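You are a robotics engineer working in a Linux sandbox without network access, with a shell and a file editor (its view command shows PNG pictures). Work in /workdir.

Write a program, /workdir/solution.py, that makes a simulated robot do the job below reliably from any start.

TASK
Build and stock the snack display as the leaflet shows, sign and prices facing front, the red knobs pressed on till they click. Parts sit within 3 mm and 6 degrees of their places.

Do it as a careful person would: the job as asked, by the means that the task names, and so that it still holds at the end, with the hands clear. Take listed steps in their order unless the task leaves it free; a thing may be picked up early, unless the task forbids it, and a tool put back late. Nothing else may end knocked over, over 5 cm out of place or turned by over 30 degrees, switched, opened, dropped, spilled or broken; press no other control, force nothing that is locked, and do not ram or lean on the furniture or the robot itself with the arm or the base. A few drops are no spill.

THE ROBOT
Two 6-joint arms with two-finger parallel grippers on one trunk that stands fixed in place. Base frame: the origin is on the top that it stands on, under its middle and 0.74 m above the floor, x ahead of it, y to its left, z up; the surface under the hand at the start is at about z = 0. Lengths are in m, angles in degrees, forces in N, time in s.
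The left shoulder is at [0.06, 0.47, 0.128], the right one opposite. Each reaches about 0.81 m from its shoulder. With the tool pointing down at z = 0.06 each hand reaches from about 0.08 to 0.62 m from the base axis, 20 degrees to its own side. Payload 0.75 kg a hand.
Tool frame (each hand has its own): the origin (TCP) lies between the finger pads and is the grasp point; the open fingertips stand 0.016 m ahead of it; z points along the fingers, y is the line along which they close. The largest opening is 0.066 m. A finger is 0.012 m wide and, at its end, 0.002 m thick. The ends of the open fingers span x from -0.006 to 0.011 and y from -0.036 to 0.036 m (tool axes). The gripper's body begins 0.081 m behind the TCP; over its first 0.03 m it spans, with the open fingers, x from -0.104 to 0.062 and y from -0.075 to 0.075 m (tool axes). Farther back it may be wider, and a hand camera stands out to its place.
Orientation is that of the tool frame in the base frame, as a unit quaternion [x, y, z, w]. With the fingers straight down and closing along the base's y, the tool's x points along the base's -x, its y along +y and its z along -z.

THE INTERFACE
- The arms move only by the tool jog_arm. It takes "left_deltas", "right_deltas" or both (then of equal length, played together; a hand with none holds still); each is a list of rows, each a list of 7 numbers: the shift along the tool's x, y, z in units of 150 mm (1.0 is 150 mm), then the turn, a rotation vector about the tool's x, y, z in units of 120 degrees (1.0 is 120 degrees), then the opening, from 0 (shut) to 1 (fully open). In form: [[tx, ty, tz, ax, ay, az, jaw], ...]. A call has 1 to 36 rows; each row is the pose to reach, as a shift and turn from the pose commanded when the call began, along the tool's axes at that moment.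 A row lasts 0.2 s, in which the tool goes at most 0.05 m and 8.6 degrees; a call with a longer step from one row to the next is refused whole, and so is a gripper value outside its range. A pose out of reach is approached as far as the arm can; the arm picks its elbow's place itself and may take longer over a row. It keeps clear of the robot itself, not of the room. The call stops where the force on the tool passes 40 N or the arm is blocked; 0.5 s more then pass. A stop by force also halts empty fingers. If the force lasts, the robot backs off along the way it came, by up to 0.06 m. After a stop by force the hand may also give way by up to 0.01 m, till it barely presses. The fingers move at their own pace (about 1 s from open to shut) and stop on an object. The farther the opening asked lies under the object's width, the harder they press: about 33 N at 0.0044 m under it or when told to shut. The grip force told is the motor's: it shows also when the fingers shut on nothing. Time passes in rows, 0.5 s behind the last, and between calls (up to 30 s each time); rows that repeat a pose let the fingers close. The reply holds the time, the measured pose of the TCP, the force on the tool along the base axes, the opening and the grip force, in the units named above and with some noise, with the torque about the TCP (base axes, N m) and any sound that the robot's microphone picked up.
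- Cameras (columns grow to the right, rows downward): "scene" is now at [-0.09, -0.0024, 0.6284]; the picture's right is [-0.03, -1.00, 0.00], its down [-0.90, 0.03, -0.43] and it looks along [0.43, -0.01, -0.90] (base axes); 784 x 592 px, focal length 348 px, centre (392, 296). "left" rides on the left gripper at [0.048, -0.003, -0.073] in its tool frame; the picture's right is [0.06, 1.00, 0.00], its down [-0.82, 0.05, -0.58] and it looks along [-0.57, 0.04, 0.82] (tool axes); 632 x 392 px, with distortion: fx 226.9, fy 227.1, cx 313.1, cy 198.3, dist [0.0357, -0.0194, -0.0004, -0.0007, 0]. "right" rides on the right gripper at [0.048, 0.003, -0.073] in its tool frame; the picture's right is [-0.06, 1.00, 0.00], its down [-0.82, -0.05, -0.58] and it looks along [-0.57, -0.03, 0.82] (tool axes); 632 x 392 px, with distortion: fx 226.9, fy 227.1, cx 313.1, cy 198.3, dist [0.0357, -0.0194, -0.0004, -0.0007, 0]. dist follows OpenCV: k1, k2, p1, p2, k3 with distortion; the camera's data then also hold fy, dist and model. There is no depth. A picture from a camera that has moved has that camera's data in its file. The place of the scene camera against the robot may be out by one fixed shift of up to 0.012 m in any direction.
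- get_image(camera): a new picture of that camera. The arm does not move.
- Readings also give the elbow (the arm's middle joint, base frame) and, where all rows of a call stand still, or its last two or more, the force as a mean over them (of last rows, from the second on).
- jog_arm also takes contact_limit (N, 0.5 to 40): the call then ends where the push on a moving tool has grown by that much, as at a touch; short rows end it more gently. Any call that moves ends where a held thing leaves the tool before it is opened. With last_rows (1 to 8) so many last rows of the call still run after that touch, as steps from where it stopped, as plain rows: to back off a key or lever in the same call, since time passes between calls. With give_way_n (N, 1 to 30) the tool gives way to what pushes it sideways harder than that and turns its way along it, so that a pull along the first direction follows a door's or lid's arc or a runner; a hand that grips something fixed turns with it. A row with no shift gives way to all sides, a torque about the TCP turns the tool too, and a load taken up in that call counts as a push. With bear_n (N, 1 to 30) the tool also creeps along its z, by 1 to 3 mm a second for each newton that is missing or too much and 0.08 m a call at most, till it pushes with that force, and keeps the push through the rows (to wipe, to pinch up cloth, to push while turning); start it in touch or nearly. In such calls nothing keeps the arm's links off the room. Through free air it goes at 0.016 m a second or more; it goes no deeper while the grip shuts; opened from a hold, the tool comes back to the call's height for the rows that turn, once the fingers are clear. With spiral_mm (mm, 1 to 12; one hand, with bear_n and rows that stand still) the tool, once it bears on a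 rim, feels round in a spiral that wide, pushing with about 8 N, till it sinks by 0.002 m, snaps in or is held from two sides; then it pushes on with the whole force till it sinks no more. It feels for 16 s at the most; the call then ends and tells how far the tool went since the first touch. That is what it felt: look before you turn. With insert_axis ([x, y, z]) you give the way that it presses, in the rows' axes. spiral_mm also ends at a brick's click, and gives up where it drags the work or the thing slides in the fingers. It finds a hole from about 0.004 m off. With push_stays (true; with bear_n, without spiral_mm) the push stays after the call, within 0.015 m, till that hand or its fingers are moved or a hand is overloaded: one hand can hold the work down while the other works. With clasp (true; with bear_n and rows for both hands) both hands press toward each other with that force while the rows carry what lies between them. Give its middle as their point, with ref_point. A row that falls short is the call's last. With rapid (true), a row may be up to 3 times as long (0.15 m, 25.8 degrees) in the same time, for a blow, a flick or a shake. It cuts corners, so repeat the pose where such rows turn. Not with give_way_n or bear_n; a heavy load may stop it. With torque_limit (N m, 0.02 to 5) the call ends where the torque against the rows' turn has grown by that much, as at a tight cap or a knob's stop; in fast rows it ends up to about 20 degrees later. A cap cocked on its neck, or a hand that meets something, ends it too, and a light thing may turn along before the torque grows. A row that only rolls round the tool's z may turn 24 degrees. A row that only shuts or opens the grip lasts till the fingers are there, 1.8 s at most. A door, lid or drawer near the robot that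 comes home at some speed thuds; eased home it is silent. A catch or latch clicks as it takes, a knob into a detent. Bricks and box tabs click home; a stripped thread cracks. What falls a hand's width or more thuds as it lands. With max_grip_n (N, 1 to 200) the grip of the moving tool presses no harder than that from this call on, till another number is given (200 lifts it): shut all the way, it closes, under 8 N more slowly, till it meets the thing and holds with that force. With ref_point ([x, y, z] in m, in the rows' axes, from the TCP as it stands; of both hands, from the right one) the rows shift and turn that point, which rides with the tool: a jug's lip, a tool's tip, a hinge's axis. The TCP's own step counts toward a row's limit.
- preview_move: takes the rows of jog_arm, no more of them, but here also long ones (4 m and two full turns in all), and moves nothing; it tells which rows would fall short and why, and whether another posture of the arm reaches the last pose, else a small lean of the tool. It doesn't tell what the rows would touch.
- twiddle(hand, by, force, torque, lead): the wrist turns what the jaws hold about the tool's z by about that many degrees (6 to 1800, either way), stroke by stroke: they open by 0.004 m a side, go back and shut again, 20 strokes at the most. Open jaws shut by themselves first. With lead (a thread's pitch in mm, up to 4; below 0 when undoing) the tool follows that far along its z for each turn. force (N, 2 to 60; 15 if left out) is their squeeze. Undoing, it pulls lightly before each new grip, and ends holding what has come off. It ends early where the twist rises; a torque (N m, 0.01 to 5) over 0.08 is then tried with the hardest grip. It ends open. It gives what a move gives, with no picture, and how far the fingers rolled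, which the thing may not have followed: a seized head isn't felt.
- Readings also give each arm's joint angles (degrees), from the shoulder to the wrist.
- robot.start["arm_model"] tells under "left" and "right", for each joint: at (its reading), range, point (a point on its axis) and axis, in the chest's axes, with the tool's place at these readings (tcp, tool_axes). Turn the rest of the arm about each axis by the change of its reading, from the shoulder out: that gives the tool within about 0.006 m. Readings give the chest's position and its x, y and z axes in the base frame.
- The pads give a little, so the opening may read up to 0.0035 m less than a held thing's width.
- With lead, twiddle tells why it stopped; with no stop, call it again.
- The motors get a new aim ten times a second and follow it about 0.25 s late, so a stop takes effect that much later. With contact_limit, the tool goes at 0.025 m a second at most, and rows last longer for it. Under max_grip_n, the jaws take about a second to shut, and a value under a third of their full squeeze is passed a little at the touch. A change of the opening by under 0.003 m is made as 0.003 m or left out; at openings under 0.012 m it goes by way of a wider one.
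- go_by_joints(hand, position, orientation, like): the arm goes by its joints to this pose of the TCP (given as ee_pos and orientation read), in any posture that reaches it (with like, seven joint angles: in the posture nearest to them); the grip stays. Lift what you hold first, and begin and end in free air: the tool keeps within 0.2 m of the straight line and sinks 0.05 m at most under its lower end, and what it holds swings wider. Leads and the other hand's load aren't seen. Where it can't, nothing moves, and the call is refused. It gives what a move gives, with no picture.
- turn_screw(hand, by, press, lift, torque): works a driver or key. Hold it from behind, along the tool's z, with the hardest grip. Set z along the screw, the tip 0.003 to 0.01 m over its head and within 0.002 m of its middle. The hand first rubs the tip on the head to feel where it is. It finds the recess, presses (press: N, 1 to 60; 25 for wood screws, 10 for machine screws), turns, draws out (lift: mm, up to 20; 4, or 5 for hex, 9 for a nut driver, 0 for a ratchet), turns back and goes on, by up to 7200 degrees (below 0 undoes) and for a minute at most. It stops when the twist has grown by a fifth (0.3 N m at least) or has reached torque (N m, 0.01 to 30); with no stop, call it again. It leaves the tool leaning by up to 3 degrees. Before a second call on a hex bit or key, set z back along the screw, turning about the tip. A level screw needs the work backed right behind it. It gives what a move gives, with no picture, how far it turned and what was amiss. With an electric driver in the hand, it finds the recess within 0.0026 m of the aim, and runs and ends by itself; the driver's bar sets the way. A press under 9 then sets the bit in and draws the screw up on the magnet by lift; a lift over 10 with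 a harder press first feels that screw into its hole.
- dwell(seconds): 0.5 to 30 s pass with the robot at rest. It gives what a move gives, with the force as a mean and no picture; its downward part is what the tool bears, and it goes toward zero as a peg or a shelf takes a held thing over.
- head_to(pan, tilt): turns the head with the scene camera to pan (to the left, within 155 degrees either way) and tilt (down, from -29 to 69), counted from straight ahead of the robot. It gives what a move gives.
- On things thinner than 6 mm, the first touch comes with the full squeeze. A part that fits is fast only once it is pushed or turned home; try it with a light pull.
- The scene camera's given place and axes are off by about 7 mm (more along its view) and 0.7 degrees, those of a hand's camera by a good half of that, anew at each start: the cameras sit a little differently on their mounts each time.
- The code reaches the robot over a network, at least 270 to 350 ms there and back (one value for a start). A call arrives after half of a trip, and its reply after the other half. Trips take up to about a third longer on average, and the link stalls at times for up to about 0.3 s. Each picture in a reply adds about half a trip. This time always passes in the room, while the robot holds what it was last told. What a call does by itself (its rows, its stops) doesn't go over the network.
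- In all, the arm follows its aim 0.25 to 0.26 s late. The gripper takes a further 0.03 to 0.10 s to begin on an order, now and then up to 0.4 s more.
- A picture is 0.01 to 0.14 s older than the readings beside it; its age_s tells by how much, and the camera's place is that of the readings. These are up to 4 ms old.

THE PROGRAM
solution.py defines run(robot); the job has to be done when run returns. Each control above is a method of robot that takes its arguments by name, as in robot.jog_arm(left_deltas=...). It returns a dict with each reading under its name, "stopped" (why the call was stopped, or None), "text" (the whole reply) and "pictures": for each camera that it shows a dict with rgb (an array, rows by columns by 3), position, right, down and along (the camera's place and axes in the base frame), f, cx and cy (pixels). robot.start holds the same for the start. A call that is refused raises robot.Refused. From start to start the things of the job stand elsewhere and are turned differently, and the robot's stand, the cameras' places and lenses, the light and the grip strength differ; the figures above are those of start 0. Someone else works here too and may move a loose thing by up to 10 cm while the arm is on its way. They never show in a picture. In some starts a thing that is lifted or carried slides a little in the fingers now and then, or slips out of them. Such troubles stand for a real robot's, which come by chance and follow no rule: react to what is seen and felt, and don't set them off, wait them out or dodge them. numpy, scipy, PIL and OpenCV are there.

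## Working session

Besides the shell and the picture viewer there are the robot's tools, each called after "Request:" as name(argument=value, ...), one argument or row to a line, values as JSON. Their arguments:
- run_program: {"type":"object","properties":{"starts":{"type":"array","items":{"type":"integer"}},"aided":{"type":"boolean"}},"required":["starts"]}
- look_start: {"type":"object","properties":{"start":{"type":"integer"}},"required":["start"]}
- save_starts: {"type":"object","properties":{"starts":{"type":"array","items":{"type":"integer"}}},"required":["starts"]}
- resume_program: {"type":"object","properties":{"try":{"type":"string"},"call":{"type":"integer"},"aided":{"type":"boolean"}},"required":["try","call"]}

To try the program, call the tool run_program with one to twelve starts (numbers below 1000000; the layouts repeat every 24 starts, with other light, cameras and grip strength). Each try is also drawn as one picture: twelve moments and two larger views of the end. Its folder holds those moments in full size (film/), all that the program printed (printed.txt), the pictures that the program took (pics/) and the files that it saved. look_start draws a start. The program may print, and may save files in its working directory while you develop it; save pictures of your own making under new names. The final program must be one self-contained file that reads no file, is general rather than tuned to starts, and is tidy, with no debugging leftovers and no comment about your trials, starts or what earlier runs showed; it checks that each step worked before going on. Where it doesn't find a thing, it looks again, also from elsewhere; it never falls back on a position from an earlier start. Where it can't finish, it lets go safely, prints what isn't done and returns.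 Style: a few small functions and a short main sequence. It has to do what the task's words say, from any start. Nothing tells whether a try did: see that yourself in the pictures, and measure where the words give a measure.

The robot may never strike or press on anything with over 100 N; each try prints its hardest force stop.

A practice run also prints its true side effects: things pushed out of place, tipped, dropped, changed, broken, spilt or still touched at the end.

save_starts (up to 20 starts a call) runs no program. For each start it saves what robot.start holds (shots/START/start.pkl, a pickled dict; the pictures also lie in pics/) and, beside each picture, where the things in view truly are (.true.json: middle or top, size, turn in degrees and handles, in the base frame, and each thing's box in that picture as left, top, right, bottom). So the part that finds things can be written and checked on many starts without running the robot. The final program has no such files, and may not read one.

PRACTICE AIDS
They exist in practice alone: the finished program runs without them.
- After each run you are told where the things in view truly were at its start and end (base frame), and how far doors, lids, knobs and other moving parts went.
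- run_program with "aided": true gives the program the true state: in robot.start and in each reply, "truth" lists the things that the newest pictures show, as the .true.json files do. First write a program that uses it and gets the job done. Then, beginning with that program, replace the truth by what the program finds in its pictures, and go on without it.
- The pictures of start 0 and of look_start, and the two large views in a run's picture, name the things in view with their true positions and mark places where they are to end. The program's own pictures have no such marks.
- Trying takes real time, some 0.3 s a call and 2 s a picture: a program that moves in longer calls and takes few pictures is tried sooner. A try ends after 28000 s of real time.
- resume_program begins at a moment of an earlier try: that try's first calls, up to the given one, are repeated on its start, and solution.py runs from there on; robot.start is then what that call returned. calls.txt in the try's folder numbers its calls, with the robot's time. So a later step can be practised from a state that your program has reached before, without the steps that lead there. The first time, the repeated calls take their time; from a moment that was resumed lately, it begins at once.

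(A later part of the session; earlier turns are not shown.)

```bash
cd /workdir && ls -la . src exp runs && wc -l src/*.py && cat build.sh
```

```text
.:
total 116
drwxr-xr-x 10 agent agent  4096 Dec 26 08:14 .
drwxr-xr-x 22 root  root   4096 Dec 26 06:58 ..
-rwxr-xr-x  1 agent agent   338 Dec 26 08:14 build.sh
drwxr-xr-x  2 agent agent  4096 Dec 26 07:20 dev
drwxr-xr-x  2 agent agent  4096 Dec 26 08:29 exp
-rw-r--r--  1 agent agent   810 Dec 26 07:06 leaf.py
drwxr-xr-x  2 agent agent  4096 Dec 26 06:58 pics
drwxr-xr-x 26 agent agent  4096 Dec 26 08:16 runs
drwxr-xr-x 26 agent agent  4096 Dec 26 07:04 shots
-rw-r--r--  1 agent agent 58708 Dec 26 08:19 solution.py
drwxr-xr-x  2 agent agent  4096 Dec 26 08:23 src
drwxr-xr-x  3 agent agent  4096 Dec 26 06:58 start0
drwxr-xr-x  2 agent agent  4096 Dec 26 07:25 v

exp:
total 6152
drwxr-xr-x  2 agent agent    4096 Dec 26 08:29 .
drwxr-xr-x 10 agent agent    4096 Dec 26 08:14 ..
-rw-r--r--  1 agent agent    3151 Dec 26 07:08 base.py
-rw-r--r--  1 agent agent 5925519 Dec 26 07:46 col.pkl
-rw-r--r--  1 agent agent    2775 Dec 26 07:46 col.py
-rw-r--r--  1 agent agent    1160 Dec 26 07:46 col2.py
-rw-r--r--  1 agent agent    1365 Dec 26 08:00 det.py
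-rw-r--r--  1 agent agent    1097 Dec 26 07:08 e1.py
-rw-r--r--  1 agent agent    3680 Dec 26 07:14 e2.py
-rw-r--r--  1 agent agent    2557 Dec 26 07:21 e3.py
-rw-r--r--  1 agent agent    4458 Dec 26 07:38 e4.py
-rw-r--r--  1 agent agent    1547 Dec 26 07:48 e5.py
-rw-r--r--  1 agent agent    2166 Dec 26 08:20 face.py
-rw-r--r--  1 agent agent     792 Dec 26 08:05 fing.py
-rw-r--r--  1 agent agent   98558 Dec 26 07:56 keep.npz
-rw-r--r--  1 agent agent    2047 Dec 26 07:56 keep.py
-rw-r--r--  1 agent agent    1246 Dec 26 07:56 keep2.py
-rw-r--r--  1 agent agent    1580 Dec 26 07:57 keep3.py
-rw-r--r--  1 agent agent     656 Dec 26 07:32 lay.py
-rw-r--r--  1 agent agent   75358 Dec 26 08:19 layouts.pkl
-rw-r--r--  1 agent agent     933 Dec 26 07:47 leaf.py
-rw-r--r--  1 agent agent    1699 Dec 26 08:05 lib.py
-rw-r--r--  1 agent agent    1276 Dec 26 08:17 mklay.py
-rw-r--r--  1 agent agent    7111 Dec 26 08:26 mock.py
-rw-r--r--  1 agent agent   31263 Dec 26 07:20 pl.pkl
-rw-r--r--  1 agent agent    1351 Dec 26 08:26 plan.py
-rw-r--r--  1 agent agent    1783 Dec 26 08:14 s1.py
-rw-r--r--  1 agent agent    1156 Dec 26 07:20 t1.py
-rw-r--r--  1 agent agent    2357 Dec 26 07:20 t2.py
-rw-r--r--  1 agent agent    4785 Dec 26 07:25 t3.py
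-rw-r--r--  1 agent agent    1979 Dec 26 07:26 t4.py
-rw-r--r--  1 agent agent     597 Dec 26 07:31 t5.py
-rw-r--r--  1 agent agent    1105 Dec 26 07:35 t6.py
-rw-r--r--  1 agent agent    1052 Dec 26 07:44 t7.py
-rw-r--r--  1 agent agent     539 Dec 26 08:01 tint.py
-rw-r--r--  1 agent agent    1856 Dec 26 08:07 trk.py
-rw-r--r--  1 agent agent    8382 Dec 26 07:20 vis0.py
-rw-r--r--  1 agent agent    1656 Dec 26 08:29 why.py

runs:
total 104
drwxr-xr-x 26 agent agent 4096 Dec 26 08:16 .
drwxr-xr-x 10 agent agent 4096 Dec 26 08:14 ..
drwxr-xr-x  3 agent agent 4096 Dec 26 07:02 002_start1
drwxr-xr-x  4 agent agent 4096 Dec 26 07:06 004_start9
drwxr-xr-x  4 agent agent 4096 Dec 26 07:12 005_start9
drwxr-xr-x  4 agent agent 4096 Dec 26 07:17 006_start2
drwxr-xr-x  4 agent agent 4096 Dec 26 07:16 006_start5
drwxr-xr-x  4 agent agent 4096 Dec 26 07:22 007_start10
drwxr-xr-x  4 agent agent 4096 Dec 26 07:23 007_start8
drwxr-xr-x  4 agent agent 4096 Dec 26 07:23 007_start9
drwxr-xr-x  4 agent agent 4096 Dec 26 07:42 008_start12
drwxr-xr-x  4 agent agent 4096 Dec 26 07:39 008_start9
drwxr-xr-x  4 agent agent 4096 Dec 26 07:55 009_start12
drwxr-xr-x  4 agent agent 4096 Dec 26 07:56 009_start9
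drwxr-xr-x  4 agent agent 4096 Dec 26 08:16 010_start0
drwxr-xr-x  4 agent agent 4096 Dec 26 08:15 010_start1
drwxr-xr-x  4 agent agent 4096 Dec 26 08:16 010_start10
drwxr-xr-x  4 agent agent 4096 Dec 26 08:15 010_start11
drwxr-xr-x  4 agent agent 4096 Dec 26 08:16 010_start2
drwxr-xr-x  4 agent agent 4096 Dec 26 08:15 010_start3
drwxr-xr-x  4 agent agent 4096 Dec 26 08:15 010_start4
drwxr-xr-x  4 agent agent 4096 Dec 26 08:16 010_start5
drwxr-xr-x  4 agent agent 4096 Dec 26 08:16 010_start6
drwxr-xr-x  4 agent agent 4096 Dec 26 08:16 010_start7
drwxr-xr-x  4 agent agent 4096 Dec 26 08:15 010_start8
drwxr-xr-x  4 agent agent 4096 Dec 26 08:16 010_start9

src:
total 96
drwxr-xr-x  2 agent agent  4096 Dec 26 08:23 .
drwxr-xr-x 10 agent agent  4096 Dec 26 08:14 ..
-rw-r--r--  1 agent agent  4206 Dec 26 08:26 a_geometry.py
-rw-r--r--  1 agent agent  6309 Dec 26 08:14 b_parts.py
-rw-r--r--  1 agent agent  6390 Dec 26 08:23 c_belief.py
-rw-r--r--  1 agent agent 11929 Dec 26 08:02 d_vision.py
-rw-r--r--  1 agent agent 14945 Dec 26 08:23 e_world.py
-rw-r--r--  1 agent agent 13997 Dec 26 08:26 f_plan.py
-rw-r--r--  1 agent agent  6519 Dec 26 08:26 g_arm.py
-rw-r--r--  1 agent agent 10147 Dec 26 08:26 h_job.py
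  130 src/a_geometry.py
  111 src/b_parts.py
  161 src/c_belief.py
  226 src/d_vision.py
  264 src/e_world.py
  264 src/f_plan.py
  125 src/g_arm.py
  219 src/h_job.py
 1500 total
#!/bin/bash
# usage: build.sh [extra dev files...]  -> solution.py
cd /workdir; python - "$@" <<'P'
import sys,glob
parts=[open(f).read().strip('\n') for f in sorted(glob.glob('src/*.py'))+sys.argv[1:]]
open('solution.py','w').write('\n\n\n'.join(parts)+'\n'); compile(open('solution.py').read(),'solution.py','exec')
P
wc -l solution.py
```

```bash
cd /workdir && cat src/a_geometry.py src/b_parts.py src/c_belief.py
```

```text
"""Builds and stocks the snack display.

All parts are known solids. Their outlines are fitted to the pictures, and one Kalman filter keeps the
poses of the parts together with the errors of the arms and cameras. Every part is then picked, measured
in the fingers, lined up over its seat, let in and checked, in the order of the leaflet.
"""
import itertools

import cv2
import numpy as np
from scipy.spatial.transform import Rotation

MM, DEG = 0.001, np.pi / 180
X, Y, Z = 0, 1, 2
RANDOM = np.random.default_rng(1)


class Trouble(Exception):
    """A step did not work."""


# ---------------------------------------------------------------- poses (4 x 4, also in stacks)

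def spin(axis, angle):
    T = np.zeros(np.shape(angle) + (4, 4)) + np.eye(4)
    i, j = (axis + 1) % 3, (axis + 2) % 3
    T[..., i, i] = T[..., j, j] = np.cos(angle)
    T[..., j, i], T[..., i, j] = np.sin(angle), -np.sin(angle)
    return T


def shift(x=0.0, y=0.0, z=0.0):
    p = np.stack(np.broadcast_arrays(x, y, z), -1)
    T = np.zeros(p.shape[:-1] + (4, 4)) + np.eye(4)
    T[..., :3, 3] = p
    return T


def pose(rotation, position):
    T = shift(*position)
    T[:3, :3] = rotation.as_matrix()
    return T


def inv(T):
    U = T.copy()
    U[..., :3, :3] = np.swapaxes(T[..., :3, :3], -1, -2)
    U[..., :3, 3:] = -U[..., :3, :3] @ T[..., :3, 3:]
    return U


def carry(T, points):
    return points @ np.swapaxes(T[..., :3, :3], -1, -2) + T[..., None, :3, 3]


def motion(step):
    """The pose reached by a shift and a rotation vector."""
    T = shift(*np.moveaxis(step[..., :3], -1, 0))
    T[..., :3, :3] = Rotation.from_rotvec(step[..., 3:]).as_matrix()
    return T


def step_of(T):
    return np.concatenate([T[..., :3, 3], Rotation.from_matrix(T[..., :3, :3]).as_rotvec()], -1)


def adjoint(T):
    """Takes a small motion from the axes of T into the axes that T is given in."""
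    R = T[:3, :3]
    return np.block([[R, np.cross(T[:3, 3], R.T).T], [np.zeros((3, 3)), R]])


def norm(v):
    return np.linalg.norm(v, axis=-1)


def unit(v):
    return v / (norm(v)[..., None] + 1e-12)


# ---------------------------------------------------------------- the arms

SIDES = {'left': 1.0, 'right': -1.0}
UPPER_ARM, CRANK, FOREARM, HAND = np.hypot(0.3, 0.06), np.arctan2(0.06, 0.3), 0.3, 0.1998
JOINT_AXES = (Z, Y, Y, Z, Y, Z)
JOINT_LOW = np.array([-55, -60, 23, -168, 12, -168]) * DEG
JOINT_HIGH = np.array([74.5, 66, 146, 168, 118, 168]) * DEG
OPENING = 0.066


def shoulder(side):
    return np.array([0.06, 0.47 * SIDES[side], 0.128])


def links(side, q):
    """The frames of the six joints and of the tool."""
    offsets = (shoulder(side), (0, 0, 0), (0.06, 0, 0.3), (0, 0, FOREARM), (0, 0, 0), (0, 0, 0))
    frames = [np.eye(4)]
    for k, (offset, axis) in enumerate(zip(offsets, JOINT_AXES)):
        frames.append(frames[-1] @ shift(*offset) @ spin(axis, q[..., k] * (-SIDES[side] if axis == Z else 1)))
    return frames[1:] + [frames[-1] @ shift(z=HAND)]


def forward(side, q):
    return links(side, q)[-1]


def inverse(side, T):
    """The joint angles for tool poses; not a number beyond the arm's length."""
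    wrist = T[..., :3, 3] - HAND * T[..., :3, Z] - shoulder(side)
    heading = np.arctan2(wrist[..., Y], wrist[..., X])
    cosine = (norm(wrist) ** 2 - UPPER_ARM ** 2 - FOREARM ** 2) / (2 * UPPER_ARM * FOREARM)
    elbow = np.arccos(np.where(abs(cosine) <= 1, cosine, np.nan))
    lift = np.arctan2(norm(wrist[..., :2]), wrist[..., Z]) - np.arctan2(FOREARM * np.sin(elbow), UPPER_ARM + FOREARM * cosine)
    M = spin(Y, -lift - elbow) @ spin(Z, -heading) @ T
    mirror = -SIDES[side]
    return np.stack([mirror * heading, lift - CRANK, elbow + CRANK, mirror * np.arctan2(M[..., Y, Z], M[..., X, Z]),
                     np.arccos(np.clip(M[..., Z, Z], -1, 1)), mirror * np.arctan2(M[..., Z, Y], -M[..., Z, X])], -1)


def joint_motions(side, q):
    """Column k: the motion, in base axes, of all that joint k carries."""
    return np.stack([adjoint(frame)[:, 3 + axis] * (-SIDES[side] if axis == Z else 1)
                     for frame, axis in zip(links(side, q), JOINT_AXES)], 1)


def within_limits(q):
    return np.all((q > JOINT_LOW) & (q < JOINT_HIGH), -1)


# ---------------------------------------------------------------- the parts (mm; origin under the middle, front towards -y)

def disc(radius, x=0, y=0, corners=24):
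    angles = np.arange(corners) * 2 * np.pi / corners
    return np.c_[x + radius * np.cos(angles), y + radius * np.sin(angles)]


def rect(width, depth, x=0, y=0, radius=0):
    corners = np.array([[1, 1], [-1, 1], [-1, -1], [1, -1]]) * [width / 2 - radius, depth / 2 - radius] + [x, y]
    if not radius:
        return corners
    return np.vstack([c + disc(radius, corners=16)[np.arange(4 * k, 4 * k + 5) % 16] for k, c in enumerate(corners)])


def prism(ring, low, high):
    return [(ring, low), (ring, high)]


def lathe(profile, x=0, y=0):
    return [(disc(radius, x, y, 24 if profile[0][0] > 5 else 12), z) for radius, z in profile]


def ball(radius, top):
    return lathe([(radius * np.cos(a), top - radius + radius * np.sin(a)) for a in np.r_[-60:76:15, 87] * DEG])


def block(width, depth, low, high, x=0, y=0, radius=0):
    """A box with rounded upright edges: middle, half sizes, radius."""
    return np.array([x, y, (low + high) / 2, width / 2, depth / 2, (high - low) / 2, radius]) * MM


def post(radius, low, high, x=0, y=0):
    return block(2 * radius, 2 * radius, low, high, x, y, radius)


def faces_of(rings):
    """The corners of a convex solid, ring by ring, and the outward normals under, between and over the rings."""
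    corners = np.array([np.c_[ring, np.full(len(ring), z)] for ring, z in rings]) * MM
    along = np.roll(corners, -1, 1) - corners
    cap = np.tile([0.0, 0.0, 1.0], (1, corners.shape[1], 1))
    return corners, np.concatenate([-cap, unit(np.cross(along[:-1] + along[1:], corners[1:] - corners[:-1])), cap])


class Shape:
    """Convex solids and the rims of holes, as points along their edges; blocks stand in for them in collisions."""

    def __init__(self, solids, rims=(), blocks=(), turns=2, tan=()):
        self.blocks, self.turns, self.planes, self.hulls = np.array(blocks), turns, [], []
        edges, painted = [], []
        for k, rings in enumerate(solids):
            corners, normals = faces_of(rings)
            sides = normals[1:-1]
            for edge in ((corners, np.roll(corners, -1, 1), normals[:-1], normals[1:]),
                         (corners[:-1], corners[1:], sides, np.roll(sides, 1, 1))):
                edges.append(np.stack(edge, -2).reshape(-1, 4, 3))
                painted += [k not in tan] * len(edges[-1])
            flat = normals.reshape(-1, 3)
            self.planes.append(np.unique(np.c_[flat, (flat @ corners.reshape(-1, 3).T).max(1)].round(6), axis=0))
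            self.hulls.append(corners.reshape(-1, 3))
        for ring, z in rims:
            corners, normals = faces_of(prism(ring, z, z + 1))
            edges.append(np.stack([corners[0], np.roll(corners[0], -1, 0), normals[-1], normals[-1]], 1))
            painted += [False] * len(ring)
        self.sample(np.vstack(edges), np.array(painted))
        self.corners = np.vstack(self.hulls)
        self.middle = (self.corners.min(0) + self.corners.max(0)) / 2
        self.outline = self.points[np.unique(np.round(self.points / (12 * MM)), axis=0, return_index=True)[1]]

    def sample(self, edges, painted):
        span = edges[:, 1] - edges[:, 0]
        counts = np.ceil(norm(span) / (1.5 * MM)).astype(int)
        k = np.repeat(np.arange(len(edges)), counts)
        share = np.concatenate([(np.arange(n) + 0.5) / n for n in counts])
        self.points, self.steps = edges[k, 0] + share[:, None] * span[k], span[k] / counts[k, None]
        self.normals, self.painted = edges[k, 2:], painted[k]
        bend = (self.normals[:, 0] * self.normals[:, 1]).sum(1)
        self.sharp = (bend < 0.6) | ((bend > 0.9999) & (self.normals[:, 0, Z] > 0.9999))


PLATE, SOCKET, MAST_X, MAST_Y, PEG_X, FRONT_ROW, REAR_ROW, TAG_ROW, PITCH = 20, 14, 98, 78, 108, -36, 24, -82, 66
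PEGS = [(s * PEG_X, y) for s in (-1, 1) for y in (FRONT_ROW, REAR_ROW)]
COLUMNS = {'pink': -PITCH, 'green': 0, 'blue': PITCH}
SHAPES = {
    'plinth': Shape([prism(rect(260, 204, radius=8), 0, PLATE)] + [lathe([(4, PLATE), (4, 31.5), (2.4, 36)], *at) for at in PEGS],
                    [(disc(12.5, s * MAST_X, MAST_Y), PLATE) for s in (-1, 1)] + [(rect(37, 15, x, TAG_ROW), PLATE) for x in COLUMNS.values()],
                    [block(260, 204, 0, PLATE)] + [post(4, PLATE, 36, *at) for at in PEGS], turns=1, tan=range(1, 5)),
    'mast': Shape([lathe([(12, 0), (12, 28)]), lathe([(9, 28), (9, 143)]), lathe([(6, 143), (6, 206), (5, 208)])], (),
                  [post(12, 0, 28), post(9, 28, 143), post(6, 143, 208)], turns=0),
    'header': Shape([prism(disc(11, s * MAST_X), 0, 55) for s in (-1, 1)] + [prism(rect(180, 6), 0, 55)],
                    [(disc(6.5, s * MAST_X), 55) for s in (-1, 1)],
                    [post(11, 0, 55, s * MAST_X) for s in (-1, 1)] + [block(180, 6, 0, 55)]),
    'knob': Shape([lathe([(10.5, 0), (10.5, 10)]), ball(13.5, 32)], (), [post(13.5, 0, 32)], turns=0),
    'riser': Shape([lathe([(14, 0), (14, 40)]), lathe([(4, 40), (4, 50), (2.4, 54)])], (), [post(14, 0, 40), post(4, 40, 54)], turns=0),
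    'shelf': Shape([prism(rect(240, 40, radius=4), 0, 24)],
                   [(disc(4.4, s * PEG_X, corners=12), 24) for s in (-1, 1)] + [(rect(53, 27, x), 24) for x in COLUMNS.values()],
                   [block(240, 40, 0, 24)]),
    'bag': Shape([[(rect(52, depth), z) for depth, z in ((26, 0), (26, 40), (19.3, 56), (3.3, 71.4))], prism(rect(52, 3.3), 71.4, 80)], (),
                 [block(52, 26, 0, 50), block(52, 21, 50, 62), block(52, 12, 62, 71), block(52, 4, 71, 80)]),
    'tag': Shape([prism(rect(36, 14), 0, 32)], (), [block(36, 14, 0, 32)]),
}
KIT = ([('plinth', 'black')] + [('header', 'yellow')] + 2 * [('shelf', 'white')] + [('bag', c) for c in COLUMNS for _ in (0, 1)]
       + [('tag', c) for c in COLUMNS] + 2 * [('knob', 'red')] + 2 * [('mast', 'tan')] + 2 * [('riser', 'tan')])


def fingers(width):
    """The two fingers in the tool's axes."""
    sections = ((-24.2, 23.3, 6.6, 28, -50), (0.1, 10.3, 0, 2, 15.7))
    return Shape([[(rect(b - a, outer - inner, (a + b) / 2, s * (width / MM + inner + outer) / 2), z) for a, b, inner, outer, z in sections]
                  for s in (-1, 1)], blocks=[block(20, 20, -50, 16)])


# ---------------------------------------------------------------- what is believed: one Kalman filter over all frames

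class Filter:
    """The covariance of the errors of all frames, each of which owns six or more slots."""

    SIZE = 200

    def __init__(self):
        self.cov, self.frames, self.used = np.zeros((self.SIZE, self.SIZE)), [], 0

    def enrol(self, frame, count):
        self.frames.append(frame)
        self.used += count
        return slice(self.used - count, self.used)

    def update(self, rows, information, pull):
        """Takes in a measurement of rows @ errors, in information form."""
        spread = self.cov @ rows.T
        gain = spread @ np.linalg.inv(np.eye(len(rows)) + information @ rows @ spread)
        self.cov -= gain @ information @ spread.T
        self.cov = (self.cov + self.cov.T) / 2
        errors = gain @ pull
        for frame in self.frames:
            frame.correct(errors)

    def relation(self, frame, viewer):
        """The pose of frame as seen from viewer, how it depends on the errors, and its covariance."""
        T = frame.pose()
        rows = adjoint(inv(T)) @ (frame.sensitivity() - (viewer.sensitivity() if viewer else 0))
        return inv(viewer.pose()) @ T if viewer else T, rows, rows @ self.cov @ rows.T


def doubt(xy, z, tilt, yaw):
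    """A covariance from standard deviations in mm and degrees."""
    return np.diag(np.square([xy * MM, xy * MM, z * MM, tilt * DEG, tilt * DEG, yaw * DEG]))


class Frame:
    """An uncertain pose on a parent frame, or in the room."""

    def __init__(self, belief, parent, local, cov):
        self.belief, self.parent, self.local = belief, parent, local
        self.slots = belief.enrol(self, 6)
        self.loosen(cov)

    def base(self):
        return self.parent.pose() if self.parent else np.eye(4)

    def inherited(self):
        return self.parent.sensitivity() if self.parent else np.zeros((6, Filter.SIZE))

    def pose(self):
        return self.base() @ self.local

    def sensitivity(self):
        rows = self.inherited()
        rows[:, self.slots] += adjoint(self.pose())
        return rows

    def correct(self, errors):
        self.local = self.local @ motion(errors[self.slots])

    def loosen(self, cov, axes=None):
        """Adds doubt, given along the frame's own axes or along those of a pose in the room."""
        A = np.eye(6) if axes is None else adjoint(inv(self.pose()) @ axes)
        self.belief.cov[self.slots, self.slots] += A @ cov @ A.T

    def fade(self, share):
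        self.belief.cov[self.slots] *= share
        self.belief.cov[:, self.slots] *= share

    def reset(self, parent, local, cov, axes=None):
        self.parent, self.local = parent, local
        self.fade(0)
        self.loosen(cov, axes)

    def turn(self, T):
        """Names the frame's axes anew, as the part's symmetry allows."""
        change = np.eye(Filter.SIZE)
        change[self.slots, self.slots] = adjoint(inv(T))
        self.local, self.belief.cov = self.local @ T, change @ self.belief.cov @ change.T

    def attach(self, parent):
        """Lets the frame ride on another parent from now on."""
        local, rows, _ = self.belief.relation(self, parent)
        change = np.eye(Filter.SIZE)
        change[self.slots] = rows
        self.belief.cov = change @ self.belief.cov @ change.T
        self.parent, self.local = parent, local

    def pin(self, viewer, target, cov):
        """Takes in that the frame stands at the target pose on viewer, within cov."""
        T, rows, _ = self.belief.relation(self, viewer)
        information = np.linalg.inv(cov)
        self.belief.update(rows, information, information @ step_of(inv(T) @ target))


class Tool(Frame):
    """The true pose of a hand: each joint is off by a constant and sags with its load; a small rest changes with posture."""

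    REST = doubt(0.6, 0.6, 0.2, 0.2)

    def __init__(self, belief, side, q):
        self.side, self.q, self.faults = side, q, np.zeros(12)
        super().__init__(belief, None, np.eye(4), self.REST)
        self.fault_slots = slice(belief.used, belief.used + 12)
        belief.used += 12
        belief.cov[self.fault_slots, self.fault_slots] = np.diag(np.square(np.r_[1, 1, 1, 1.8, 1.8, 1.8, 0, 0.15, 0.2, 0.5, 0.5, 0] * DEG))

    def influence(self, q):
        frames, motions = links(self.side, q), joint_motions(self.side, q)
        weights = [(6, frames[2]), (6, frames[4]), (5, frames[5] @ shift(z=0.1))]
        load = sum(newtons * np.r_[0, 0, -1, np.cross(T[:3, 3], [0, 0, -1])] @ motions * (np.arange(6) < carriers)
                   for (newtons, T), carriers in zip(weights, (2, 3, 6)))
        return np.c_[np.eye(6), np.diag(load)]

    def offsets(self, q):
        return self.influence(q) @ self.faults

    def base(self):
        return forward(self.side, self.q + self.offsets(self.q))

    def inherited(self):
        rows = np.zeros((6, Filter.SIZE))
        rows[:, self.fault_slots] = joint_motions(self.side, self.q) @ self.influence(self.q)
        return rows

    def correct(self, errors):
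        super().correct(errors)
        self.faults = self.faults + errors[self.fault_slots]

    def move_to(self, q):
        share = np.exp(-norm(q - self.q) / (50 * DEG))
        self.q, self.local = q, motion(share * step_of(self.local))
        self.fade(share)
        self.loosen((1 - share ** 2) * self.REST)

    def reading_for(self, T):
        """The joint readings at which the hand truly stands at T."""
        q = inverse(self.side, T @ inv(self.local))
        return q - self.offsets(q - self.offsets(q))


class Part(Frame):
    def __init__(self, belief, kind, colour):
        super().__init__(belief, None, np.eye(4), np.zeros((6, 6)))
        self.kind, self.colour, self.shape = kind, colour, SHAPES[kind]
        self.known, self.seated, self.print_votes = False, False, 0.0

    def __str__(self):
        return f'{self.colour} {self.kind}' if self.colour in COLUMNS else self.kind

    def middle(self):
        return carry(self.pose(), self.shape.middle[None])[0]

    def stand(self, T, xy, yaw):
        """Puts the part on the table, with doubt only about where and how turned."""
        self.known, self.seated, self.print_votes, self.parent, self.local = True, False, 0.0, None, T
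        self.reset(None, T, doubt(xy, 0.2, 0.15, yaw), shift(*self.middle()))
```

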